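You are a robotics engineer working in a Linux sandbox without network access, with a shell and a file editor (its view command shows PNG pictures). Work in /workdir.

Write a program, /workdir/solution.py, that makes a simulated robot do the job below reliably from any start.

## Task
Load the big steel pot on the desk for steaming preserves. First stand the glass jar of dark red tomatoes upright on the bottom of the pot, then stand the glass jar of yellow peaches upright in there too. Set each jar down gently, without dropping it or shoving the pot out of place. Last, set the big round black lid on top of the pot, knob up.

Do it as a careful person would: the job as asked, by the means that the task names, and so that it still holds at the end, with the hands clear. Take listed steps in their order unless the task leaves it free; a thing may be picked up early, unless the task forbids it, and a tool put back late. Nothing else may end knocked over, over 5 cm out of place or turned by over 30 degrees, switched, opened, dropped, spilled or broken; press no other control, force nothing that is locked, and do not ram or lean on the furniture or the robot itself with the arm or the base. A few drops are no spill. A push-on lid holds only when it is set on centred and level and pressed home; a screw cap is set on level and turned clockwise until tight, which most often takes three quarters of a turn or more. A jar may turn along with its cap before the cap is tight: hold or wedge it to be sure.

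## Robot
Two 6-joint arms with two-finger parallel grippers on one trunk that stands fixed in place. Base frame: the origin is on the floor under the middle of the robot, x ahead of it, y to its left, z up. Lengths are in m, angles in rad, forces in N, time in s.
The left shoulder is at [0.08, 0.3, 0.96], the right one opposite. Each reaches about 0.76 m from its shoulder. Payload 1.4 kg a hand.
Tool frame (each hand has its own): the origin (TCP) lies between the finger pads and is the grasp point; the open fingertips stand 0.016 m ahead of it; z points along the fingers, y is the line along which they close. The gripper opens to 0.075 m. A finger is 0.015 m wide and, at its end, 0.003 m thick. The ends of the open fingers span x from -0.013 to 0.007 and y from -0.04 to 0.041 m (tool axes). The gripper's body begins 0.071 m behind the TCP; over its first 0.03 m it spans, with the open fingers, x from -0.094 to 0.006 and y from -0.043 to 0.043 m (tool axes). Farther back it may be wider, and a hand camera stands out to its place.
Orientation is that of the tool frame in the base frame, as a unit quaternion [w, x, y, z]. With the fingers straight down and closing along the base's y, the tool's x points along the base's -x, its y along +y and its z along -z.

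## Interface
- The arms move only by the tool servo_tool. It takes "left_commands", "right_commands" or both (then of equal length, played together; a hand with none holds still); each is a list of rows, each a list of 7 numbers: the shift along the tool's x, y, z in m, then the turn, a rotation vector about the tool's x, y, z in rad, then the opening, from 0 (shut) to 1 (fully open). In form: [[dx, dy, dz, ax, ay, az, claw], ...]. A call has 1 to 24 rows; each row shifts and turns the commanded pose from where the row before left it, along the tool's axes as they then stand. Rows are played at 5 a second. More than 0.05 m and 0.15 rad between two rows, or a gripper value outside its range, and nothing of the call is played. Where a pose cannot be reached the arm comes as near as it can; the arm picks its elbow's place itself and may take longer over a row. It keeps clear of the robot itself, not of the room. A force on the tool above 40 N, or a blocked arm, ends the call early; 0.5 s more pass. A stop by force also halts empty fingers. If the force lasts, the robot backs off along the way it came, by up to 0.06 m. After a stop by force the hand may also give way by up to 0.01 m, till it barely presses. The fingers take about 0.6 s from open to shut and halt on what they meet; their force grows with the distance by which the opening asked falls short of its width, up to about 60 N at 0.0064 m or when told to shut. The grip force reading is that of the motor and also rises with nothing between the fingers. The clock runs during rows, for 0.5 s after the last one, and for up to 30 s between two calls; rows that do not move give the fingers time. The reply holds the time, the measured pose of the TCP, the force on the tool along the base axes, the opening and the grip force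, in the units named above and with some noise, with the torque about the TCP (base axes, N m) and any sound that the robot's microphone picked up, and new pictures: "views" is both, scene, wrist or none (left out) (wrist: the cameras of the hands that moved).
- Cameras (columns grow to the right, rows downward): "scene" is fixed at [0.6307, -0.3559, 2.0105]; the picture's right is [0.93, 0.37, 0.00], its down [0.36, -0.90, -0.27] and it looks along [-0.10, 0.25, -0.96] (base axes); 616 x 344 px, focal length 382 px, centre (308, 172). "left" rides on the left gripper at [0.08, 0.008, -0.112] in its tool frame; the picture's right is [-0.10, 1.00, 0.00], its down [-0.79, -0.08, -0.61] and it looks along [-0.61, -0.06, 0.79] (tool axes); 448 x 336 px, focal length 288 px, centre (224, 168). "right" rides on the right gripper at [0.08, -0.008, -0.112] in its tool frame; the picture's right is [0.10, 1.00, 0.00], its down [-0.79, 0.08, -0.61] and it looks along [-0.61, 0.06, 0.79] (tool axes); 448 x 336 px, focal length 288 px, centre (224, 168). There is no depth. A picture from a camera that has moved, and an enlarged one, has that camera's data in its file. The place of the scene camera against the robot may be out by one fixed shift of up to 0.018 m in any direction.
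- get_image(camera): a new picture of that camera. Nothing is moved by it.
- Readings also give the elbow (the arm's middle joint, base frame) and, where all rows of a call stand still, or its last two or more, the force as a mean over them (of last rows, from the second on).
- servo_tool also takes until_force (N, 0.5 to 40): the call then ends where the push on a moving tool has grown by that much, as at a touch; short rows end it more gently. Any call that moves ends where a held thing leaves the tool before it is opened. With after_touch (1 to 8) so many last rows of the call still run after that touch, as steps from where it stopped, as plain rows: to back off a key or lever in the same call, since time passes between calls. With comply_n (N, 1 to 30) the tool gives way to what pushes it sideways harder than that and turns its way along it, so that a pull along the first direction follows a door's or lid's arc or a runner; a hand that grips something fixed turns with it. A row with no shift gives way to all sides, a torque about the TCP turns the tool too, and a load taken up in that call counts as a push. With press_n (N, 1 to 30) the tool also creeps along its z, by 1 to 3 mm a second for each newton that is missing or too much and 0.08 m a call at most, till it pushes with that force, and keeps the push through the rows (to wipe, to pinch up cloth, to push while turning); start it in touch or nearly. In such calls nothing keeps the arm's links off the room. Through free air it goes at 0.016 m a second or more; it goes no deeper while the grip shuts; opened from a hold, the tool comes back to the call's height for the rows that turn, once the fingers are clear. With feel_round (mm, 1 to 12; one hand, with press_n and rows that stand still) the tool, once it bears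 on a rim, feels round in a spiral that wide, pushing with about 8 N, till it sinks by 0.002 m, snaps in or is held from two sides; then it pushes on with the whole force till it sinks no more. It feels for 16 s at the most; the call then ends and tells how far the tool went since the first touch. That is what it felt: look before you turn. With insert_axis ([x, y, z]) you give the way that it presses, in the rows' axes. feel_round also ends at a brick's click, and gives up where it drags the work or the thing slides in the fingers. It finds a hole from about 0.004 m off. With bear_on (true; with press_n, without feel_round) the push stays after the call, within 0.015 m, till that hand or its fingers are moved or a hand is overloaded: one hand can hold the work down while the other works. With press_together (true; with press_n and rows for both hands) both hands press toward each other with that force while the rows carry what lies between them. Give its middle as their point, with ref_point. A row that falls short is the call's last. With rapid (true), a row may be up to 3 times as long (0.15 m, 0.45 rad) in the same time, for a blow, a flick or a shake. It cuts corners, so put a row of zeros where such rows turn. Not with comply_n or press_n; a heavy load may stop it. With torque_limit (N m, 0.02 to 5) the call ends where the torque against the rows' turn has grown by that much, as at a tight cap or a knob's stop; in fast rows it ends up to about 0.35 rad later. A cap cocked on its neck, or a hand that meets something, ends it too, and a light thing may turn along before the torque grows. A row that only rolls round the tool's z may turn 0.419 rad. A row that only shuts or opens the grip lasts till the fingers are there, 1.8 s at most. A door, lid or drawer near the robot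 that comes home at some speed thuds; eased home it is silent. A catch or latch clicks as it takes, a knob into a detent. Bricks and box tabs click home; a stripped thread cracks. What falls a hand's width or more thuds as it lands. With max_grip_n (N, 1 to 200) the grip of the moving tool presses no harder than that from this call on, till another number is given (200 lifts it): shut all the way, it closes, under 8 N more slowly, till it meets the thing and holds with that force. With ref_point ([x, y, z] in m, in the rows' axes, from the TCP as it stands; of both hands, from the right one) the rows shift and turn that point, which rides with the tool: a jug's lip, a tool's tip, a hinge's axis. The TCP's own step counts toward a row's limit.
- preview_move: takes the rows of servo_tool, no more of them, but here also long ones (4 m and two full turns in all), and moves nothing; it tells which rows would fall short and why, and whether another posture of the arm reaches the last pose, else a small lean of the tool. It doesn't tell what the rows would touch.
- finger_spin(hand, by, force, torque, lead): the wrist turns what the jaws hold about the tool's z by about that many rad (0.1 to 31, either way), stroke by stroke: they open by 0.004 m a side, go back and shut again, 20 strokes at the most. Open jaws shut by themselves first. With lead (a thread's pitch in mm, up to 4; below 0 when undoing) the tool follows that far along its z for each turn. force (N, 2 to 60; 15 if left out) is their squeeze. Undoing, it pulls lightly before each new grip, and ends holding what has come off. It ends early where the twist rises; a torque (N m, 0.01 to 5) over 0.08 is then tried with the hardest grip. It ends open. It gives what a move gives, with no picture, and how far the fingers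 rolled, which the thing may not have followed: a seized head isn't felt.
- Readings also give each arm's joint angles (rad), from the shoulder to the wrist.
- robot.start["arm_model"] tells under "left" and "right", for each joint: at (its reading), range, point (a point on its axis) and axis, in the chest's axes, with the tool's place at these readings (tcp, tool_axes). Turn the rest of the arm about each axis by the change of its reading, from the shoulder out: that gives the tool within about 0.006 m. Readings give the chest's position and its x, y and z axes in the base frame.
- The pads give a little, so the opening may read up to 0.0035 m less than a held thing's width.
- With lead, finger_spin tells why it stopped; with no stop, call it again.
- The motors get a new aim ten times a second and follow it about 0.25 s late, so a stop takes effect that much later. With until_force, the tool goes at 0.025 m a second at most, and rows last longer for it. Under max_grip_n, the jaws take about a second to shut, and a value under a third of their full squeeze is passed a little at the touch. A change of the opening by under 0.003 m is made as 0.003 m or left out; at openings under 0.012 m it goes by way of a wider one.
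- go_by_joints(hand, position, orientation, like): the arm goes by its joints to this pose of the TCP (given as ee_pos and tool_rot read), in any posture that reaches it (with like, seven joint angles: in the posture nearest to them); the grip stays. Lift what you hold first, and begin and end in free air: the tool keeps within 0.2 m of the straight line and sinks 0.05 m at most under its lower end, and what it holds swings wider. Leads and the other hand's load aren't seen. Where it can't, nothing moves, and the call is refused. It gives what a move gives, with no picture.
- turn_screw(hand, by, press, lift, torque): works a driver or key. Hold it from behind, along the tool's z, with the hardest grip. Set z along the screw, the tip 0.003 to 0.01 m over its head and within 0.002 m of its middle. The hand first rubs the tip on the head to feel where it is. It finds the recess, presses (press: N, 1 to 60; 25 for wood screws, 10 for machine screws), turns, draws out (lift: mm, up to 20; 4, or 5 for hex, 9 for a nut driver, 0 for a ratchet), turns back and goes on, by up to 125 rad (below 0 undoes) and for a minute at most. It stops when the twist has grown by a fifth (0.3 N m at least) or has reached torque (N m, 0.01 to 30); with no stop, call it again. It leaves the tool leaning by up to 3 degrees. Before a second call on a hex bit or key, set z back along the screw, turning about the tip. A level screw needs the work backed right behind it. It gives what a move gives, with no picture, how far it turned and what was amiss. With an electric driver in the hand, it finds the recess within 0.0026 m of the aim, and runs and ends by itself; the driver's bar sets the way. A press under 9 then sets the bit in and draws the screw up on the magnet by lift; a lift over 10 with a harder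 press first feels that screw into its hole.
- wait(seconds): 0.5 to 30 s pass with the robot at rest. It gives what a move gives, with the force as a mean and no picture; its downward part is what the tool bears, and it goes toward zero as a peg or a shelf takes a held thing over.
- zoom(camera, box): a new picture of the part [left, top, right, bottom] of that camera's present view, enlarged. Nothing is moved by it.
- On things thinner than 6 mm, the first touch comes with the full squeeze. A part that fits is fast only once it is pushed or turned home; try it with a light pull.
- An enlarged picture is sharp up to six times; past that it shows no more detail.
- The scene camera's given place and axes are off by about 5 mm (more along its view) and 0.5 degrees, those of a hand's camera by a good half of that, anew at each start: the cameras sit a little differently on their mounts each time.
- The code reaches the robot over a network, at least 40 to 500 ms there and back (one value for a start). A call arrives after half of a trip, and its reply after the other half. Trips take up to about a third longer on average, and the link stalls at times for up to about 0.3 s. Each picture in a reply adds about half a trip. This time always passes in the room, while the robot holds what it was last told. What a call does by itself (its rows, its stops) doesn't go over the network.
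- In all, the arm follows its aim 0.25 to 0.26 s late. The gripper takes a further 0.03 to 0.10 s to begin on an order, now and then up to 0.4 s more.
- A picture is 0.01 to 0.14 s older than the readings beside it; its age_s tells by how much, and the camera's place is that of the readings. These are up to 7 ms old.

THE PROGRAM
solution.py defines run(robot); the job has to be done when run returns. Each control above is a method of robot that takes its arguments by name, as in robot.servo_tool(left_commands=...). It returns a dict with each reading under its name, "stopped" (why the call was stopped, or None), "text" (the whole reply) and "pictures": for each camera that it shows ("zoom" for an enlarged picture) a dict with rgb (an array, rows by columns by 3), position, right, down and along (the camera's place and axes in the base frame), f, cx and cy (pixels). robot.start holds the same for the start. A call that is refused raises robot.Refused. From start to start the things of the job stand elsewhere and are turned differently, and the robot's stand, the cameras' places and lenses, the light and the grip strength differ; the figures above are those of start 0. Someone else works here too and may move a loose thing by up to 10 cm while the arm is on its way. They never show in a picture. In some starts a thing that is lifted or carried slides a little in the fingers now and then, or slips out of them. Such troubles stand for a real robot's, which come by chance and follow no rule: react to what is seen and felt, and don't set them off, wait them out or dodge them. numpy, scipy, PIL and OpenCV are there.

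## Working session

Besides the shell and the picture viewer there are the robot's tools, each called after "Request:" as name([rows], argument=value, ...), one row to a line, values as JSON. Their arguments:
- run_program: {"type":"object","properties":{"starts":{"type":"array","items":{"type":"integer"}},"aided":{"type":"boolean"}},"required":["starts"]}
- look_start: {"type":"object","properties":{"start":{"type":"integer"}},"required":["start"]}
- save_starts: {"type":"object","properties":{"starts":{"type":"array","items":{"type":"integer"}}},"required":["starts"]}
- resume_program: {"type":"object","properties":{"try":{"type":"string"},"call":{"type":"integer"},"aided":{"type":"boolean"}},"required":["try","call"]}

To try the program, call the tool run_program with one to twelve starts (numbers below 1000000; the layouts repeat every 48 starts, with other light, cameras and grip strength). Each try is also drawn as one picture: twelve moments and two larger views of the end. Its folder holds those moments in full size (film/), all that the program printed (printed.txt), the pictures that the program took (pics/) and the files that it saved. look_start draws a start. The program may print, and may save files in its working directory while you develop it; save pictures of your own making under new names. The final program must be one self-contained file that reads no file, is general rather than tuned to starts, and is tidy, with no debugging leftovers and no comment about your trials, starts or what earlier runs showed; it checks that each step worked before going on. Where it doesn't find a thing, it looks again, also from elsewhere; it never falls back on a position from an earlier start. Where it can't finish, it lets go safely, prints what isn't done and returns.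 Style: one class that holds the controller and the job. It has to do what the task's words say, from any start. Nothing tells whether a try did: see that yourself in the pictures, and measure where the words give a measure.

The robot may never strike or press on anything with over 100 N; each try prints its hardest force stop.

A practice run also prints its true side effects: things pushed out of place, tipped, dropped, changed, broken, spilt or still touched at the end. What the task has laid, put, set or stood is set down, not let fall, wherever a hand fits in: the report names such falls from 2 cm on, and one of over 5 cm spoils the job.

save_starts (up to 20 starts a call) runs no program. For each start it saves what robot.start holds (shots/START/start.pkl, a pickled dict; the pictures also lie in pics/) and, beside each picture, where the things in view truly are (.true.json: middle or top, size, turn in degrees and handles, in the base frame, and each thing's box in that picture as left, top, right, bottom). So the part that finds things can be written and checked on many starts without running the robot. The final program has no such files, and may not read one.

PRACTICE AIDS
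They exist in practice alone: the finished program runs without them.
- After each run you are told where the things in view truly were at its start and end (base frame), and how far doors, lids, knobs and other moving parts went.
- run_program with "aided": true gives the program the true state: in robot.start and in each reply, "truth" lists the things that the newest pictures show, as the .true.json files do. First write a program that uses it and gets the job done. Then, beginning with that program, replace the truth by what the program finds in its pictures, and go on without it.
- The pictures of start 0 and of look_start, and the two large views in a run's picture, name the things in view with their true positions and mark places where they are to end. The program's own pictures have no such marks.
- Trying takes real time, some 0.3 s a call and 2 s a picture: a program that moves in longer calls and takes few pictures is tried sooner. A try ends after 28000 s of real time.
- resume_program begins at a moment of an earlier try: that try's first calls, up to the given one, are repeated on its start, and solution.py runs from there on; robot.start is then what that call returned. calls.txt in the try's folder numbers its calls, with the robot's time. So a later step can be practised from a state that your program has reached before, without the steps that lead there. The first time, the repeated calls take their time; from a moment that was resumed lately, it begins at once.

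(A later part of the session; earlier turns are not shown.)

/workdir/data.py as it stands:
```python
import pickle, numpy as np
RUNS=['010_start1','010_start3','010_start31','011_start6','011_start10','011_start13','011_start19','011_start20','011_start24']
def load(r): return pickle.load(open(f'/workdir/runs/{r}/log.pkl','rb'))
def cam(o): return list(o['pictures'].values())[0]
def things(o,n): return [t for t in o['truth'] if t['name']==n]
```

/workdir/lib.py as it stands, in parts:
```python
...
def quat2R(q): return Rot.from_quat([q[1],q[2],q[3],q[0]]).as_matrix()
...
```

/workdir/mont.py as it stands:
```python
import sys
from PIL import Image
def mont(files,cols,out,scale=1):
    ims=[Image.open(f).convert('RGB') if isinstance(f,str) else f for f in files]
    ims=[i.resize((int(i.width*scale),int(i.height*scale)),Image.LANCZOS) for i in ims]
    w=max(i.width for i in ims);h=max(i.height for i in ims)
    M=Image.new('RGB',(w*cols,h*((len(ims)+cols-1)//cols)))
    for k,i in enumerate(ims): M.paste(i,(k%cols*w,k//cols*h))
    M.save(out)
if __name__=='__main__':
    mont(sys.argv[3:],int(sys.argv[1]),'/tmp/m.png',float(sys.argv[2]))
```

View /tmp/m.png

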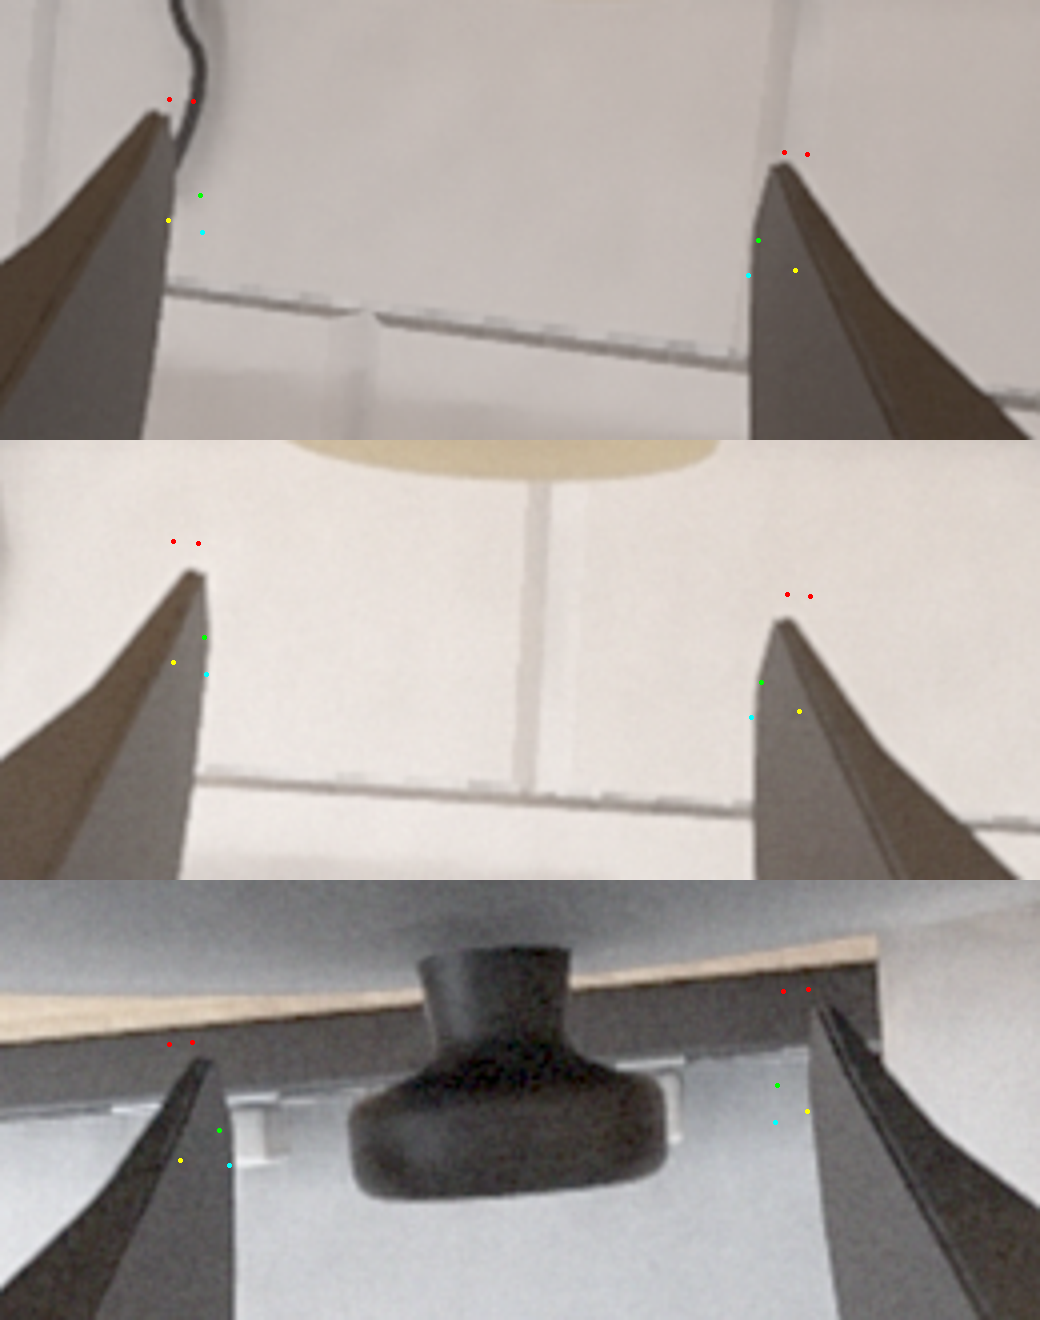

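```bash
cd /workdir && cat > vis.py <<'E'
import cv2, numpy as np
from scipy.spatial.transform import Rotation
UP=np.array([0,0,1.])
def turn(v): return Rotation.from_rotvec(v).as_matrix()
def project(cam, points):
    offset = np.asarray(points) - cam["position"]
    depth = np.maximum(offset @ cam["along"], 1e-3)
    scale = cam["f"] / depth
    return np.stack([cam["cx"] - 0.5 + scale * (offset @ cam["right"]),
                     cam["cy"] - 0.5 + scale * (offset @ cam["down"])], -1)

def channel(cam, weights):
    logs = np.log(cv2.GaussianBlur(cam["rgb"].astype(np.float32), (0, 0), 0.7) + 12)
    return logs @ np.float32(weights)

GOLD=np.array([-0.5,1,-0.5]); LIGHT=np.ones(3)/3; WARM=np.array([1,0,-1.])

def sample(image, pixels):
    """Bilinear values of the image at the pixels; NaN outside it."""
    flat = pixels.reshape(len(pixels), -1, 2).astype(np.float32)
    values = cv2.remap(image, flat, None, cv2.INTER_LINEAR, borderValue=(np.nan,)*4)
    return values.reshape(pixels.shape[:-1] + image.shape[2:])

def resample(cam, centre, line, count):
    arc = np.r_[0, np.cumsum(np.linalg.norm(np.diff(project(cam, centre + line), axis=0), axis=1))]
    at = (np.arange(count) + 0.5) * arc[-1] / count
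    walk = lambda s: np.stack([np.interp(s, arc, line[:, k]) for k in range(3)], 1)
    return walk(at), walk(at + 0.5) - walk(at - 0.5)

def outline(cam, parts, centre, lean=np.eye(3)):
    angles = np.linspace(0, 2 * np.pi, 72, endpoint=False)
    ring = np.stack([np.cos(angles), np.sin(angles), 0 * angles], 1)
    hulls, pieces = [], []
    for count, profile in parts:
        cloud = np.concatenate([radius * ring + height * UP for height, radius in profile]) @ lean.T
        pixels = project(cam, centre + cloud).astype(np.float32)
        order = cv2.convexHull(pixels, returnPoints=False).ravel()
        hulls.append(pixels[order])
        pieces.append(resample(cam, centre, cloud[np.r_[order, order[0]]], count))
    points, tangents = [], []
    for k,(p,t) in enumerate(pieces):
        keep=np.array([all(cv2.pointPolygonTest(h,tuple(map(float,px)),True)<-1 for h in hulls[:k]) for px in project(cam,centre+p)])
        points.append(p[keep]); tangents.append(t[keep])
    return np.concatenate(points), np.concatenate(tangents)

def normals(cam, points, tangents):
    pixels = project(cam, points)
    along = project(cam, points + tangents) - pixels
    along /= np.linalg.norm(along, axis=-1, keepdims=True) + 1e-9
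    return pixels, along[..., ::-1] * [1, -1]

def search(cam, image, points, tangents, centres, blur, contrast):
    smooth = cv2.GaussianBlur(image, (0, 0), blur)
    slope = np.stack([cv2.Sobel(smooth, -1, 1, 0), cv2.Sobel(smooth, -1, 0, 1)], -1) * (-2.5 * blur / 8)
    field = slope / (np.linalg.norm(slope, axis=-1, keepdims=True) + contrast)
    scores = []
    for start in range(0, len(centres), 4000):
        pixels, out = normals(cam, centres[start:start + 4000, None] + points, tangents)
        scores.append(np.nansum(sample(field, pixels) * out, axis=(1, 2)) / len(points))
    return np.concatenate(scores)

def refine(cam, image, model, centre, spread, contrast, reaches=(6,4,3,2,2), lean_spread=1e-4, lean=np.zeros(3)):
    prior = np.r_[centre, np.zeros(3)]
    state = np.r_[centre, lean]
    stiffness = np.diag(1 / np.r_[spread, lean_spread, lean_spread, 1e-4] ** 2)
    for reach in reaches:
        points, tangents = model(state[:3], turn(state[3:]))
        pixels, out = normals(cam, state[:3] + points, tangents)
        steps = np.arange(-reach - 1.5, reach + 1.6, 0.25)
        profile = sample(image, pixels[:, None] + steps[:, None] * out[:, None])
        seen = np.isfinite(profile).all(1)
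        drop = np.nan_to_num(profile[:, :-12] - profile[:, 12:])
        fine = np.nan_to_num(profile[:, 3:-9] - profile[:, 9:-3])+0.3*drop
        steps = steps[6:-6]
        best = np.argmax(fine * (1 - 0.3 * (steps / reach) ** 2), 1)
        gap, strength = steps[best], np.maximum(drop[np.arange(len(best)), best], 0) * seen
        weight = strength ** 2 / (strength ** 2 + contrast ** 2)
        moves = [np.broadcast_to(axis, points.shape) for axis in np.eye(3)] + [np.cross(axis, points) for axis in np.eye(3)]
        jacobian = np.stack([((project(cam, state[:3] + points + 1e-4 * m) - pixels) * out).sum(1) / 1e-4 for m in moves], 1)
        change = np.zeros(6)
        for _ in range(6):
            miss = gap - jacobian @ change
            robust = weight / (1 + (miss / (0.35 * reach)) ** 2) ** 2
            change = np.linalg.solve(jacobian.T @ (robust[:, None] * jacobian) + stiffness,
                                     jacobian.T @ (robust * gap) + stiffness @ (prior - state))
        state = state + change
    support = (weight * (np.abs(miss) < 1.2)).sum() / max(seen.sum(), 0.4 * len(seen))
    return state[:3], state[3:], support
def grid(centre, half, step):
    axes=[c+np.arange(-round(h/s),round(h/s)+1)*s for c,h,s in zip(centre,half,np.broadcast_to(step,3))]
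    return np.stack(np.meshgrid(*axes,indexing='ij'),-1).reshape(-1,3)
def peaks(centres,scores,apart,count):
    out=[]; scores=scores.copy()
    for _ in range(count):
        k=scores.argmax(); out.append((centres[k],scores[k])); scores[np.linalg.norm(centres-centres[k],axis=1)<apart]=-1
    return out
E
cat > t1.py <<'E'
from vis import *
import pickle,json,os,time
rows=[]
for s in sorted(map(int,os.listdir('shots'))):
    st=pickle.load(open(f'shots/{s}/start.pkl','rb')); c=st['pictures']['scene']
    T=json.load(open(f'shots/{s}/pics/000_scene.true.json'))['things']
    g=lambda n:[np.array(x['centre']) for x in T if x['name']==n]
    out=[s]; t0=time.time()
    for name,z,R,w,con,cen,half,step,n in(('steel stock pot',0.975,0.145,-WARM-0.5*LIGHT,0.15,(0.57,-0.13),(0.27,0.35),0.005,1),('stock pot lid',0.758,0.151,-WARM-LIGHT,0.3,(0.57,0.2),(0.27,0.35),0.005,1),('preserving jar',0.885,0.035,GOLD+0.25*LIGHT,0.06,(0.55,-0.4),(0.3,0.4),0.004,2)):
        cen=np.r_[cen,z]; P,Tn=outline(c,[(48 if R>0.1 else 24,[(0,R)])],cen); G=grid(cen,np.r_[half,0],step)
        sc=search(c,channel(c,w),P,Tn,G,1.3 if R>0.1 else 1.0,con); pk=peaks(G,sc,0.06,n+1)
        err=max(min(np.linalg.norm((p-t)[:2]) for p,_ in pk[:n]) for t in g(name))
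        out+=[err,pk[n-1][1],pk[n][1]]
    rows.append(out)
    if max(out[1::3])>0.035 or min(np.array(out[2::3])-out[3::3])<0.12: print(np.round(out,3),time.time()-t0)
rows=np.array(rows); np.set_printoptions(suppress=True,linewidth=150)
print(np.percentile(rows,[0,5,50,95,100],axis=0).round(3))
E
python3 t1.py
```

```text
[0.    0.016 0.634 0.229 0.013 0.611 0.264 0.018 0.591 0.501] 0.22549772262573242
[1.    0.017 0.681 0.299 0.017 0.639 0.302 0.19  0.514 0.514] 0.1946885585784912
[3.    0.009 0.74  0.258 0.01  0.718 0.437 0.01  0.588 0.55 ] 0.20984745025634766
[4.    0.014 0.727 0.24  0.015 0.607 0.387 0.012 0.555 0.519] 0.21081042289733887
[5.    0.013 0.732 0.26  0.012 0.707 0.243 0.017 0.548 0.548] 0.2106173038482666
[6.    0.009 0.757 0.313 0.01  0.641 0.46  0.189 0.611 0.594] 0.18173527717590332
[7.00e+00 1.00e-02 7.50e-01 2.48e-01 5.00e-03 7.14e-01 2.04e-01 1.00e-02
 5.54e-01 5.35e-01] 0.21131587028503418
[8.    0.016 0.602 0.243 0.02  0.535 0.322 0.147 0.5   0.495] 0.21102070808410645
[9.00e+00 4.00e-03 7.36e-01 2.61e-01 8.00e-03 7.44e-01 3.29e-01 1.00e-02
 6.09e-01 5.13e-01] 0.2086803913116455
[1.00e+01 1.20e-02 7.09e-01 2.88e-01 1.20e-02 6.74e-01 3.41e-01 9.00e-03
 5.71e-01 5.53e-01] 0.20910382270812988
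[1.10e+01 1.00e-02 6.66e-01 2.85e-01 1.20e-02 6.49e-01 3.26e-01 1.30e-02
 6.26e-01 5.51e-01] 0.19757461547851562
[1.20e+01 1.00e-02 7.35e-01 2.79e-01 1.20e-02 7.27e-01 2.38e-01 7.00e-03
 5.61e-01 5.29e-01] 0.18847155570983887
[13.     0.016  0.747  0.226  0.015  0.674  0.301  0.021  0.611  0.568] 0.2101583480834961
[1.40e+01 1.20e-02 5.92e-01 1.98e-01 1.10e-02 5.12e-01 3.06e-01 1.40e-02
 5.58e-01 4.82e-01] 0.2129976749420166
[1.50e+01 7.00e-03 6.97e-01 2.18e-01 1.30e-02 7.32e-01 2.46e-01 1.53e-01
 5.34e-01 5.03e-01] 0.21321463584899902
[1.60e+01 6.00e-03 7.46e-01 2.48e-01 9.00e-03 7.47e-01 2.21e-01 4.00e-03
 6.00e-01 5.35e-01] 0.21041131019592285
[1.70e+01 4.00e-03 7.15e-01 2.33e-01 1.20e-02 6.79e-01 4.21e-01 1.00e-02
 5.77e-01 5.28e-01] 0.19554567337036133
[1.80e+01 4.00e-03 7.30e-01 2.68e-01 7.00e-03 6.62e-01 1.79e-01 1.95e-01
 5.04e-01 4.97e-01] 0.21373295783996582
[19.     0.02   0.681  0.318  0.032  0.658  0.394  0.022  0.541  0.513] 0.21131396293640137
[2.00e+01 9.00e-03 7.48e-01 3.34e-01 1.40e-02 5.77e-01 3.64e-01 1.60e-02
 6.57e-01 5.39e-01] 0.2105112075805664
[2.10e+01 1.60e-02 7.02e-01 2.61e-01 1.70e-02 7.34e-01 2.56e-01 1.97e-01
 5.63e-01 4.78e-01] 0.20824599266052246
[2.30e+01 1.60e-02 7.10e-01 2.47e-01 2.00e-02 7.43e-01 2.24e-01 1.16e-01
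 5.18e-01 5.06e-01] 0.2044672966003418
[24.     0.097  0.272  0.249  0.048  0.508  0.3    0.252  0.402  0.388] 0.20659494400024414
[2.50e+01 1.20e-02 6.94e-01 2.82e-01 1.70e-02 6.77e-01 2.71e-01 1.37e-01
 5.23e-01 4.97e-01] 0.21001720428466797
[2.60e+01 1.10e-02 7.14e-01 2.96e-01 1.40e-02 6.77e-01 2.66e-01 1.40e-02
 5.24e-01 5.02e-01] 0.21075677871704102
[2.70e+01 9.00e-03 7.26e-01 2.89e-01 1.00e-02 6.81e-01 3.11e-01 5.00e-03
 5.37e-01 4.86e-01] 0.19844722747802734
[2.80e+01 1.60e-02 7.06e-01 2.47e-01 1.90e-02 6.25e-01 1.83e-01 2.03e-01
 5.50e-01 5.14e-01] 0.2104930877685547
[2.90e+01 8.00e-03 6.30e-01 2.33e-01 1.80e-02 5.89e-01 2.53e-01 8.00e-03
 6.00e-01 5.00e-01] 0.21150517463684082
[3.00e+01 2.00e-02 7.46e-01 2.59e-01 2.70e-02 6.87e-01 3.70e-01 2.30e-02
 6.03e-01 5.74e-01] 0.21046876907348633
[3.10e+01 8.00e-03 7.11e-01 2.52e-01 9.00e-03 6.65e-01 1.99e-01 7.00e-03
 5.68e-01 5.56e-01] 0.20986127853393555
[3.20e+01 5.00e-03 7.33e-01 2.68e-01 7.00e-03 7.34e-01 1.57e-01 1.81e-01
 5.11e-01 4.81e-01] 0.19951915740966797
[3.30e+01 3.00e-03 6.59e-01 2.33e-01 1.40e-02 6.52e-01 3.70e-01 9.00e-03
 5.94e-01 5.30e-01] 0.21015620231628418
[3.40e+01 4.00e-03 7.31e-01 2.50e-01 5.00e-03 6.82e-01 3.96e-01 9.00e-03
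 5.58e-01 5.56e-01] 0.20933318138122559
[3.50e+01 1.20e-02 6.97e-01 2.56e-01 1.90e-02 7.05e-01 3.14e-01 1.50e-02
 5.94e-01 5.41e-01] 0.2094268798828125
[3.60e+01 4.00e-03 7.29e-01 2.43e-01 3.00e-03 7.02e-01 1.72e-01 4.00e-03
 6.30e-01 5.46e-01] 0.21175909042358398
[3.70e+01 1.50e-02 7.16e-01 2.37e-01 1.80e-02 7.07e-01 3.10e-01 2.10e-02
 6.09e-01 5.20e-01] 0.1918337345123291
[3.80e+01 4.00e-03 5.60e-01 2.48e-01 3.00e-03 7.39e-01 2.35e-01 6.00e-03
 6.00e-01 5.01e-01] 0.21309256553649902
[3.90e+01 9.00e-03 7.41e-01 1.48e-01 1.00e-02 5.61e-01 4.06e-01 6.00e-03
 5.78e-01 4.87e-01] 0.2115180492401123
[4.00e+01 1.80e-02 7.03e-01 2.70e-01 2.00e-02 6.10e-01 2.95e-01 2.10e-02
 5.97e-01 5.18e-01] 0.21092867851257324
[4.10e+01 1.30e-02 7.03e-01 2.96e-01 1.70e-02 6.69e-01 3.55e-01 1.20e-02
 5.72e-01 5.54e-01] 0.20949697494506836
[4.20e+01 9.00e-03 6.77e-01 2.48e-01 1.30e-02 6.25e-01 2.56e-01 1.30e-02
 6.02e-01 5.08e-01] 0.1986675262451172
[4.30e+01 1.00e-02 6.54e-01 2.70e-01 1.40e-02 6.43e-01 3.58e-01 1.72e-01
 5.24e-01 4.85e-01] 0.19734406471252441
[4.40e+01 1.40e-02 6.94e-01 2.41e-01 1.70e-02 7.41e-01 2.60e-01 2.00e-02
 6.02e-01 5.04e-01] 0.21257567405700684
[4.50e+01 1.40e-02 6.57e-01 2.45e-01 2.80e-02 6.28e-01 2.71e-01 1.50e-02
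 6.17e-01 4.99e-01] 0.21007680892944336
[4.60e+01 1.60e-02 6.87e-01 2.72e-01 1.80e-02 6.67e-01 2.66e-01 1.90e-01
 5.64e-01 4.68e-01] 0.2095623016357422
[4.70e+01 6.00e-03 6.85e-01 2.50e-01 5.00e-03 6.52e-01 2.84e-01 9.00e-03
 5.42e-01 5.40e-01] 0.21528387069702148
[4.90e+01 1.20e-02 6.44e-01 2.47e-01 1.90e-02 5.98e-01 2.93e-01 1.90e-01
 5.08e-01 4.96e-01] 0.21872162818908691
[5.00e+01 1.40e-02 6.99e-01 2.55e-01 1.90e-02 6.69e-01 3.69e-01 2.00e-02
 5.44e-01 5.16e-01] 0.21836090087890625
[5.10e+01 1.30e-02 6.46e-01 2.57e-01 2.10e-02 6.22e-01 2.57e-01 1.10e-02
 5.58e-01 5.03e-01] 0.2166271209716797
[5.20e+01 1.10e-02 6.75e-01 2.53e-01 1.60e-02 6.58e-01 3.22e-01 1.14e-01
 4.90e-01 4.84e-01] 0.2162036895751953
[5.30e+01 7.00e-03 7.12e-01 2.74e-01 9.00e-03 7.50e-01 2.35e-01 5.00e-03
 6.24e-01 5.21e-01] 0.19033288955688477
[5.40e+01 6.00e-03 7.40e-01 3.38e-01 9.00e-03 6.71e-01 2.79e-01 7.00e-03
 5.72e-01 5.52e-01] 0.21422743797302246
[5.50e+01 5.00e-03 7.49e-01 2.43e-01 1.00e-02 6.47e-01 1.53e-01 1.51e-01
 5.82e-01 5.77e-01] 0.21406245231628418
[5.60e+01 2.00e-02 6.44e-01 2.39e-01 2.70e-02 6.54e-01 3.50e-01 1.80e-01
 5.28e-01 5.12e-01] 0.2145094871520996
[5.70e+01 7.00e-03 7.33e-01 2.81e-01 4.00e-03 7.43e-01 4.25e-01 1.33e-01
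 5.81e-01 5.79e-01] 0.21352553367614746
[5.80e+01 9.00e-03 6.23e-01 3.00e-01 1.00e-02 6.84e-01 3.05e-01 2.13e-01
 5.88e-01 4.77e-01] 0.19664788246154785
[5.90e+01 9.00e-03 7.36e-01 2.76e-01 1.20e-02 6.26e-01 2.99e-01 8.00e-03
 5.65e-01 5.40e-01] 0.21547460556030273
[6.00e+01 1.40e-02 7.38e-01 2.55e-01 1.80e-02 6.99e-01 1.55e-01 2.21e-01
 5.57e-01 5.43e-01] 0.21666598320007324
[6.10e+01 1.50e-02 5.79e-01 2.53e-01 1.60e-02 5.77e-01 2.85e-01 1.30e-02
 6.40e-01 5.37e-01] 0.215529203414917
[6.20e+01 1.40e-02 6.90e-01 2.59e-01 1.00e-02 5.53e-01 3.21e-01 1.70e-02
 6.07e-01 5.20e-01] 0.21778655052185059
[6.30e+01 7.00e-03 7.26e-01 2.49e-01 1.10e-02 7.00e-01 1.73e-01 1.53e-01
 5.79e-01 5.71e-01] 0.20177960395812988
[6.40e+01 9.00e-03 7.47e-01 2.45e-01 2.00e-03 7.34e-01 2.37e-01 1.10e-02
 5.72e-01 5.51e-01] 0.21144676208496094
[6.50e+01 8.00e-03 6.82e-01 2.35e-01 8.00e-03 6.55e-01 3.56e-01 1.65e-01
 5.05e-01 4.98e-01] 0.21183347702026367
[6.60e+01 1.70e-02 7.15e-01 3.17e-01 2.00e-02 6.80e-01 2.44e-01 1.83e-01
 5.51e-01 5.46e-01] 0.20925617218017578
[6.80e+01 1.60e-02 6.91e-01 2.42e-01 2.20e-02 6.57e-01 3.13e-01 2.00e-02
 5.40e-01 5.36e-01] 0.19017839431762695
[6.90e+01 3.00e-03 6.98e-01 2.68e-01 3.00e-03 7.27e-01 2.20e-01 3.00e-03
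 5.71e-01 5.27e-01] 0.211348295211792
[7.00e+01 1.30e-02 7.01e-01 2.49e-01 1.30e-02 7.33e-01 3.07e-01 9.00e-03
 5.58e-01 4.83e-01] 0.21337509155273438
[7.10e+01 4.00e-03 7.09e-01 2.54e-01 2.00e-03 7.36e-01 2.00e-01 4.00e-03
 5.16e-01 5.05e-01] 0.2143418788909912
[7.20e+01 2.00e-02 6.78e-01 3.02e-01 1.60e-02 7.09e-01 1.98e-01 1.99e-01
 5.64e-01 5.42e-01] 0.21093368530273438
[7.40e+01 5.00e-03 7.31e-01 2.70e-01 4.00e-03 5.73e-01 3.84e-01 7.00e-03
 6.08e-01 5.53e-01] 0.19790983200073242
[7.50e+01 2.00e-03 7.22e-01 3.00e-01 5.00e-03 6.76e-01 3.22e-01 2.42e-01
 5.33e-01 5.03e-01] 0.20816755294799805
[7.60e+01 2.30e-02 7.40e-01 2.16e-01 2.70e-02 6.62e-01 3.94e-01 2.40e-02
 5.76e-01 5.69e-01] 0.20886635780334473
[7.70e+01 7.00e-03 6.26e-01 2.30e-01 1.30e-02 6.95e-01 3.38e-01 1.10e-02
 6.11e-01 5.65e-01] 0.20730805397033691
[7.80e+01 8.00e-03 6.51e-01 2.59e-01 1.20e-02 5.56e-01 2.64e-01 3.00e-03
 5.46e-01 5.10e-01] 0.20632028579711914
[7.90e+01 9.00e-03 6.74e-01 2.64e-01 4.00e-03 6.85e-01 2.71e-01 6.00e-03
 5.66e-01 5.20e-01] 0.19585132598876953
[8.00e+01 9.00e-03 7.37e-01 2.84e-01 1.00e-02 7.45e-01 1.89e-01 1.95e-01
 5.78e-01 5.74e-01] 0.20619440078735352
[8.10e+01 6.00e-03 6.76e-01 2.88e-01 5.00e-03 6.98e-01 3.49e-01 7.00e-03
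 6.15e-01 5.28e-01] 0.20509982109069824
[8.30e+01 1.70e-02 7.17e-01 2.56e-01 1.70e-02 6.56e-01 4.47e-01 1.70e-02
 5.56e-01 5.55e-01] 0.20645809173583984
[8.40e+01 1.20e-02 6.63e-01 2.28e-01 1.00e-02 7.32e-01 2.72e-01 1.40e-02
 5.94e-01 5.29e-01] 0.18337082862854004
[8.50e+01 1.00e-03 7.14e-01 2.98e-01 7.00e-03 6.80e-01 2.69e-01 1.42e-01
 5.72e-01 4.36e-01] 0.20852947235107422
[8.60e+01 1.10e-02 6.26e-01 2.39e-01 1.10e-02 7.24e-01 1.69e-01 9.00e-03
 5.14e-01 4.42e-01] 0.20907139778137207
[8.80e+01 1.50e-02 7.14e-01 1.51e-01 1.00e-02 5.71e-01 4.73e-01 1.40e-02
 5.85e-01 5.57e-01] 0.15877866744995117
[8.90e+01 1.40e-02 6.96e-01 2.49e-01 1.60e-02 7.00e-01 2.69e-01 1.80e-02
 6.13e-01 4.98e-01] 0.15831732749938965
[9.00e+01 6.00e-03 6.98e-01 2.46e-01 4.00e-03 6.30e-01 2.65e-01 1.20e-02
 6.10e-01 5.50e-01] 0.16167044639587402
[9.10e+01 7.00e-03 6.78e-01 2.72e-01 1.00e-02 5.82e-01 3.45e-01 7.00e-03
 5.90e-01 5.33e-01] 0.18573331832885742
[9.20e+01 9.00e-03 6.93e-01 2.48e-01 5.00e-03 7.45e-01 2.25e-01 1.20e-01
 5.50e-01 4.76e-01] 0.18533062934875488
[9.30e+01 1.30e-02 7.07e-01 2.65e-01 1.10e-02 6.60e-01 4.13e-01 1.27e-01
 5.50e-01 5.47e-01] 0.17553043365478516
[1.16e+02 1.00e-03 6.49e-01 2.31e-01 1.70e-02 5.09e-01 2.66e-01 3.00e-03
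 6.14e-01 5.04e-01] 0.17214441299438477
[1.20e+02 6.00e-03 6.72e-01 2.82e-01 1.10e-02 6.91e-01 2.31e-01 1.76e-01
 5.20e-01 5.13e-01] 0.16204595565795898
[1.64e+02 5.00e-03 7.72e-01 2.63e-01 1.10e-02 6.32e-01 2.93e-01 3.00e-03
 5.90e-01 5.22e-01] 0.1777505874633789
[1.68e+02 4.00e-03 6.48e-01 2.82e-01 4.00e-03 6.80e-01 2.50e-01 1.83e-01
 5.13e-01 4.56e-01] 0.1769556999206543
[2.16e+02 1.20e-02 6.40e-01 3.00e-01 2.10e-02 7.09e-01 2.89e-01 1.73e-01
 5.43e-01 5.24e-01] 0.18405461311340332
[2.64e+02 6.00e-03 6.67e-01 3.18e-01 1.10e-02 7.19e-01 2.64e-01 1.84e-01
 5.58e-01 5.48e-01] 0.18484973907470703
[[  0.      0.001   0.272   0.148   0.001   0.477   0.153   0.003   0.402   0.388]
 [  4.95    0.003   0.611   0.218   0.003   0.552   0.173   0.004   0.508   0.462]
 [ 49.5     0.01    0.701   0.255   0.012   0.676   0.284   0.015   0.572   0.518]
 [116.2     0.02    0.747   0.313   0.027   0.743   0.421   0.199   0.63    0.571]
 [264.      0.097   0.772   0.338   0.048   0.75    0.473   0.252   0.657   0.594]]
```

```bash
cd /workdir && cat > t1.py <<'E'
from vis import *
import pickle,json,os,time
np.set_printoptions(suppress=True,linewidth=150)
rows=[]
for s in sorted(map(int,os.listdir('shots'))):
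    if s==24: continue
    st=pickle.load(open(f'shots/{s}/start.pkl','rb')); c=st['pictures']['scene']
    T=json.load(open(f'shots/{s}/pics/000_scene.true.json'))['things']
    g=lambda n:[np.array(x['centre']) for x in T if x['name']==n]
    out=[s]
    cen=np.r_[0.55,-0.4,0.885]; P,Tn=outline(c,[(24,[(0,0.035)])],cen); G=grid(cen,[0.3,0.4,0],0.003)
    pot=g('steel stock pot')[0]; G=G[np.linalg.norm((G-pot)[:,:2],axis=1)>0.18]
    gold=channel(c,GOLD); light=channel(c,LIGHT)
    S=[search(c,im,P,Tn,G,0.8,con) for im,con in((gold,0.03),(light,0.2),(gold+0.25*light,0.06),(gold+0.4*np.maximum(light-np.percentile(light,70),0),0.05),(channel(c,[-0.3,1,-0.45]),0.05))]
    for sc in S+[np.maximum(S[0],S[1])]:
        pk=peaks(G,sc,0.06,3)
        tr=min(sc[np.linalg.norm((G-t)[:,:2],axis=1)<0.03].max() for t in g('preserving jar'))
        fa=sc[np.min([np.linalg.norm((G-t)[:,:2],axis=1) for t in g('preserving jar')],0)>0.06].max()
        out+=[tr,fa]
    rows.append(out)
rows=np.array(rows)
print(np.percentile(rows,[0,2,5,50,95,100],axis=0).round(2))
print(np.sort(rows[:,1::2]-rows[:,2::2],0)[:5].round(2)) if 0 else None
d=rows[:,1::2]-rows[:,2::2]; print(np.sort(d,0)[:5].round(2)); print(rows[np.argsort(d,0)[:5],0])
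E
python3 t1.py
```

```text
[[  0.     0.14   0.13   0.04   0.17   0.34   0.19   0.34   0.12   0.35   0.21   0.36   0.18]
 [  1.96   0.17   0.15   0.12   0.21   0.38   0.2    0.43   0.12   0.42   0.22   0.45   0.21]
 [  4.9    0.19   0.15   0.12   0.23   0.42   0.22   0.46   0.13   0.46   0.23   0.52   0.23]
 [ 50.     0.57   0.19   0.25   0.29   0.54   0.29   0.52   0.18   0.59   0.31   0.6    0.29]
 [116.4    0.64   0.24   0.44   0.38   0.6    0.39   0.56   0.31   0.64   0.42   0.64   0.38]
 [264.     0.66   0.32   0.53   0.4    0.63   0.42   0.61   0.34   0.66   0.46   0.66   0.4 ]]
[[-0.05 -0.29  0.01  0.02 -0.    0.01]
 [-0.05 -0.21  0.04  0.08  0.02  0.02]
 [-0.03 -0.18  0.04  0.15  0.08  0.12]
 [-0.03 -0.17  0.11  0.16  0.09  0.17]
 [-0.02 -0.16  0.11  0.16  0.1   0.18]]
[[164.  58. 120. 120. 120.  72.]
 [ 32.  46.  72.  72.  72. 120.]
 [ 18.  78.  58. 264.  18.  27.]
 [ 28. 168.  49. 168.  58.  59.]
 [ 12.   6. 168. 216.  32. 168.]]
```

```bash
cd /workdir && cat > t2.py <<'E'
from vis import *
from data import *
from lib import quat2R
import pickle,os
from PIL import Image, ImageDraw
from mont import mont
np.set_printoptions(suppress=True,linewidth=150,precision=1)
FING=np.array([(0.0055,0.0445,-0.005),(0.0055,0.0395,0.016),(0.0055,0.0375,0.016),(-0.0045,0.0375,0.016),(-0.0200,0.0375,0.0)])
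def fmodel(c,R,F):
    def model(centre,lean=None):
        out=[resample(c,centre,l@R.T,24) for l in(F[::-1],(F*[1,-1,1]))]
        return np.concatenate([o[0] for o in out]),np.concatenate([o[1] for o in out])
    return model
def draw(c,centre,P,T,k=3,box=(100,95,360,205)):
    x0,y0,x1,y1=box
    im=Image.fromarray((255*(c['rgb'][y0:y1,x0:x1]/255.)**0.7).astype(np.uint8)).resize(((x1-x0)*k,(y1-y0)*k),Image.BICUBIC); d=ImageDraw.Draw(im)
    px,n=normals(c,centre+P,T)
    for (u,v),m in zip((px+0.5-[x0,y0])*k,n): d.line([u,v,u+5*m[0],v+5*m[1]],fill='red')
    return im
def cal(o,h,F):
    c=o['pictures'][h]; p=np.array(o[h+'_ee_pos']); R=quat2R(o[h+'_tool_rot']); m=fmodel(c,R,F); im=channel(c,-LIGHT)
    P,T=m(p); G=p+grid([0,0,0],[0.006,0.006,0],0.001)@np.array([c['right'],c['down'],c['along']])
    sc=search(c,im,P,T,G,1.0,0.3)
    q,_,sup=refine(c,im,m,G[sc.argmax()],[0.002]*3,0.2,(3,2,2))
    return c,q,(q-p)@R,sup,m,sc.max()
if __name__=='__main__':
    ims=[]
    for r in RUNS:
        L=dict(load(r))
        for tag,h in(('survey','right'),('jar0far','right'),('jar1near','right'),('lidsurvey','left'),('lidfar','left'),('lidat','left')):
            c,q,d,sup,m,sc=cal(L[tag],h,FING); print(d*1e3,'%.2f'%sup,end=' | ')
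            if tag in('jar1near','lidat') and len(ims)<8: ims.append(draw(c,q,*m(q)))
        print()
    mont(ims,2,'/tmp/m.png')
E
python3 t2.py
```

```text
[-2.5  2.  -1.1] 0.91 | [-2.6  1.7 -1.2] 0.94 | [-4.   1.1 -1.2] 0.96 | [ 0.8 -1.6 -2. ] 0.39 | [ 2.3 -1.6 -2.3] 0.81 | [ 0.2 -1.4 -2.7] 0.86 | 
[ 1.1 -1.4 -2. ] 0.77 | [ 1.2 -2.9 -1.9] 0.92 | [ 0.8 -2.  -1.9] 0.96 | [1.5 1.  0.2] 0.25 | [-1.8 -0.4 -1.3] 0.39 | [ 0.6  1.8 -7. ] 0.93 | 
[ 3.1 -0.9 -2.5] 0.72 | [ 2.8 -1.5 -2.5] 0.85 | [ 2.8 -1.3 -2.9] 0.97 | [ 1.9 -2.  -0.2] 0.46 | [ 3.3 -1.  -3.6] 0.82 | [ 3.  -0.9 -3.8] 0.78 | 
[ 2.5 -2.5 -3.2] 0.85 | [ 1.6 -3.3 -3.6] 0.93 | [ 1.2 -2.2 -3.4] 0.93 | [-1.5  4.2 -0.9] 0.35 | [ 0.1  3.1 -3.7] 0.75 | [ 0.8  3.  -3. ] 0.83 | 
[-1.6  0.6 -1.3] 0.81 | [-1.7  0.2 -1.3] 0.93 | [-2.2  0.1 -1.3] 0.93 | [-1.7 -1.7  1.2] 0.57 | [-1.8 -1.5  1.1] 0.77 | [-2.3 -1.3  0.7] 0.91 | 
[-2.2  2.2  0.3] 0.76 | [-2.9  1.9  0.4] 0.88 | [-2.7  2.1  0.4] 0.96 | [-3.4 -2.5 -1. ] 0.68 | [-3.8 -2.7 -1.3] 0.71 | [-3.3 -2.5 -0.4] 0.97 | 
[-3.3  0.1  1.5] 0.84 | [-3.9 -0.4  1.5] 0.93 | [-3.9  0.1  1.5] 0.96 | [-0.9  1.1 -2. ] 0.63 | [-0.8  1.6 -2.1] 0.86 | [-0.7  1.4 -1.8] 0.93 | 
[-0.3 -0.1 -2.7] 0.87 | [-0.2 -0.1 -2.8] 0.87 | [-0.6 -0.3 -3.3] 0.94 | [-2.3  2.1  0.4] 0.63 | [-2.4  2.3  0.1] 0.83 | [-2.5  2.   0.3] 0.92 | 
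[-1.8  3.5 -1. ] 0.82 | [-2.4  3.1 -0.7] 0.96 | [-2.2  3.  -0.7] 0.94 | [-0.5 -0.4 -3.5] 0.63 | [-0.3  0.  -3.5] 0.79 | [-0.3  0.4 -3.6] 0.97 | 
```

View /tmp/m.png

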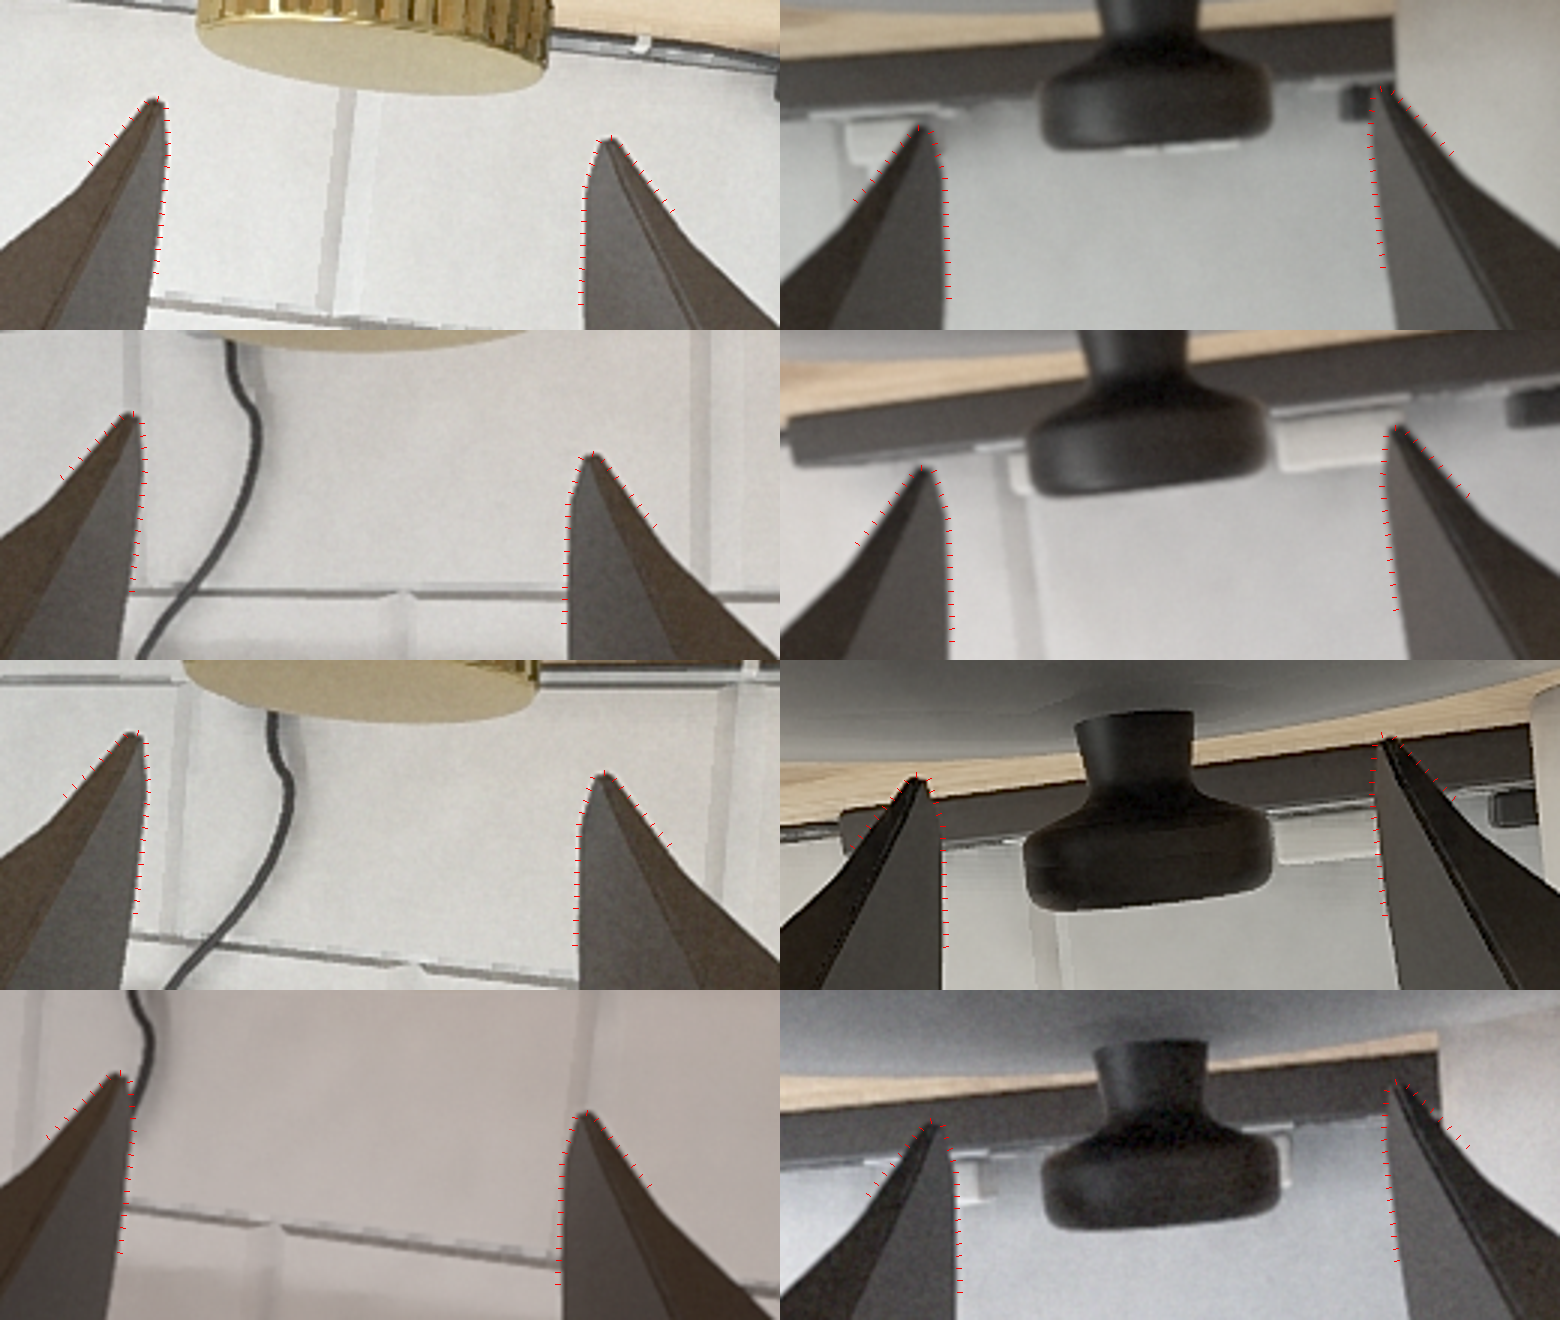

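```bash
cd /workdir && cat > t3.py <<'E'
from t2 import *
FING=FING+[-0.0007,0,-0.0016]
import sys,time
CAP=[(48,[(0,0.0335),(-0.0015,0.035),(-float(sys.argv[1]) if len(sys.argv)>1 else -0.018,0.035)])]
def fitcap(c,guess,half):
    im=channel(c,GOLD); m=lambda ce,lean=np.eye(3):outline(c,CAP,ce,lean)
    ray=guess-c['position']; dist=np.linalg.norm(ray); ray/=dist; side=np.cross(ray,UP); side/=np.linalg.norm(side); ax=np.array([side,np.cross(side,ray),ray])
    G=guess+grid([0,0,0],half,[0.002,0.002,0.006])@ax
    sc=search(c,im,*m(guess),G,2.0,0.05)
    q,lean,sup=refine(c,im,m,G[sc.argmax()],[0.01]*3,0.04,lean_spread=0.03)
    return q,lean,sup,sc.max(),m
if __name__=='__main__':
  ims=[]
  for r in RUNS:
    L=dict(load(r)); print(r)
    for k,tag in((0,'jar0far'),(0,'jar0near'),(1,'jar1far'),(1,'jar1near')):
        o=L[tag]; c,q,d,sup,m,sc=cal(o,'right',FING); p=np.array(o['right_ee_pos']); R=quat2R(o['right_tool_rot'])
        c=dict(c,position=c['position']-R@d)
        J0=np.array(things(L['start'],'preserving jar')[k]['centre'])+[0,0,0.065]
        J=min((np.array(t['centre'])+[0,0,0.065] for t in things(o,'preserving jar')),key=lambda x:np.linalg.norm(x-J0))
        t0=time.time(); q,lean,sup,sc,m=fitcap(c,J+np.random.uniform(-0.015,0.015,3),[0.04,0.04,0.04])
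        a=(J-p)*[1,1,0]; a/=np.linalg.norm(a); B=np.array([a,np.cross(UP,a),UP])
        print('  ',tag,'err',B@(q-J)*1e3,'lean',np.degrees(B@lean)[:2],'sup %.2f sc %.2f  t %.2f'%(sup,sc,time.time()-t0))
        if k==0: ims.append(draw(c,q,*m(q,turn(lean)),k=2,box=(100,40,340,170)))
  mont(ims,4,'/tmp/m.png')
E
python3 t3.py
```

```text
010_start1
   jar0far err [ 8.1 -5.1 11.8] lean [ 1.1 -0.9] sup 0.71 sc 0.59  t 0.12
   jar0near err [ 44.3 -12.7  11.1] lean [ 0.4 -0.4] sup 0.77 sc 0.59  t 0.11
   jar1far err [ 6.3  1.1 12. ] lean [ 1.2 -1.3] sup 0.76 sc 0.59  t 0.10
   jar1near err [ 1.6 -0.5 10.7] lean [ 1.9 -2.6] sup 0.70 sc 0.49  t 0.11
010_start3
   jar0far err [ 4.2 -3.  -3. ] lean [-1.6  0.7] sup 0.48 sc 0.57  t 0.11
   jar0near err [ 3.4 -2.4 -2.3] lean [ 0.5 -0. ] sup 0.38 sc 0.43  t 0.11
   jar1far err [ 6.3  1.4 -3.3] lean [-1.1  0.3] sup 0.51 sc 0.57  t 0.11
   jar1near err [ 3.3  1.6 -1.7] lean [-4.   0.2] sup 0.69 sc 0.46  t 0.11
010_start31
   jar0far err [-3.2  1.3  6.7] lean [-0.5 -0.6] sup 0.66 sc 0.54  t 0.10
   jar0near err [13.4 -2.4 15. ] lean [-0.1 -0.5] sup 0.44 sc 0.40  t 0.10
   jar1far err [ 8.2 -1.7  7.9] lean [0.3 0.2] sup 0.59 sc 0.58  t 0.11
   jar1near err [ 4.4 -0.9  7.8] lean [ 0.2 -1.7] sup 0.72 sc 0.54  t 0.10
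011_start6
   jar0far err [  5.    3.6 -10.4] lean [1.3 1.5] sup 0.75 sc 0.61  t 0.10
   jar0near err [ 23.7   9.4 -12.3] lean [2.3 3.4] sup 0.73 sc 0.54  t 0.10
   jar1far err [ 6.3  2.9 -8.8] lean [0.4 1.8] sup 0.74 sc 0.60  t 0.09
   jar1near err [ 4.3  0.7 -8.4] lean [1.8 1.5] sup 0.66 sc 0.53  t 0.09
011_start10
   jar0far err [ 8.4 -5.2 10. ] lean [ 1.3 -0.6] sup 0.69 sc 0.57  t 0.10
   jar0near err [ 45.4 -11.4   9.4] lean [-0.1  0.2] sup 0.73 sc 0.58  t 0.11
   jar1far err [ 6.  -1.7 11.1] lean [ 0.6 -0.5] sup 0.77 sc 0.60  t 0.11
   jar1near err [ 4.1 -1.4 10.7] lean [ 1.6 -2.2] sup 0.64 sc 0.49  t 0.11
011_start13
   jar0far err [ 7.3  0.9 10.9] lean [-1.1 -1.2] sup 0.63 sc 0.54  t 0.10
   jar0near err [46.5  7.6 10. ] lean [-0.6 -0.5] sup 0.71 sc 0.58  t 0.10
   jar1far err [ 9.4 -3.5 14. ] lean [-1.  -1.4] sup 0.71 sc 0.59  t 0.10
   jar1near err [ 5.7 -4.  13.5] lean [-1.1 -3. ] sup 0.62 sc 0.46  t 0.10
011_start19
   jar0far err [ 9.3 -3.8 -5. ] lean [-0.3 -0.4] sup 0.64 sc 0.59  t 0.10
   jar0near err [ 8.1 -1.4 -4.2] lean [-1.1  3.2] sup 0.72 sc 0.56  t 0.10
   jar1far err [ 9.  -0.4 -3.9] lean [-1.9  0.9] sup 0.75 sc 0.60  t 0.10
   jar1near err [ 8.5 -2.5 -3.6] lean [-0.9 -0.1] sup 0.66 sc 0.55  t 0.10
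011_start20
   jar0far err [11.3 -1.3 -4.7] lean [2.3 1.3] sup 0.70 sc 0.57  t 0.10
   jar0near err [ 9.4  1.1 -4.9] lean [0.  2.3] sup 0.54 sc 0.54  t 0.11
   jar1far err [10.1  0.4 -5. ] lean [1.8 0.8] sup 0.74 sc 0.60  t 0.10
   jar1near err [ 7.5  3.2 -4.1] lean [2.8 0.5] sup 0.62 sc 0.51  t 0.09
011_start24
   jar0far err [ 4.5  3.  -4.5] lean [-0.4  1.9] sup 0.63 sc 0.55  t 0.09
   jar0near err [26.3  7.  -9.1] lean [1.2 1.5] sup 0.74 sc 0.60  t 0.10
   jar1far err [ 6.7  1.6 -4.4] lean [-0.4  1.9] sup 0.73 sc 0.62  t 0.10
   jar1near err [ 3.4  2.7 -3.2] lean [-0.   0.4] sup 0.75 sc 0.60  t 0.10
```

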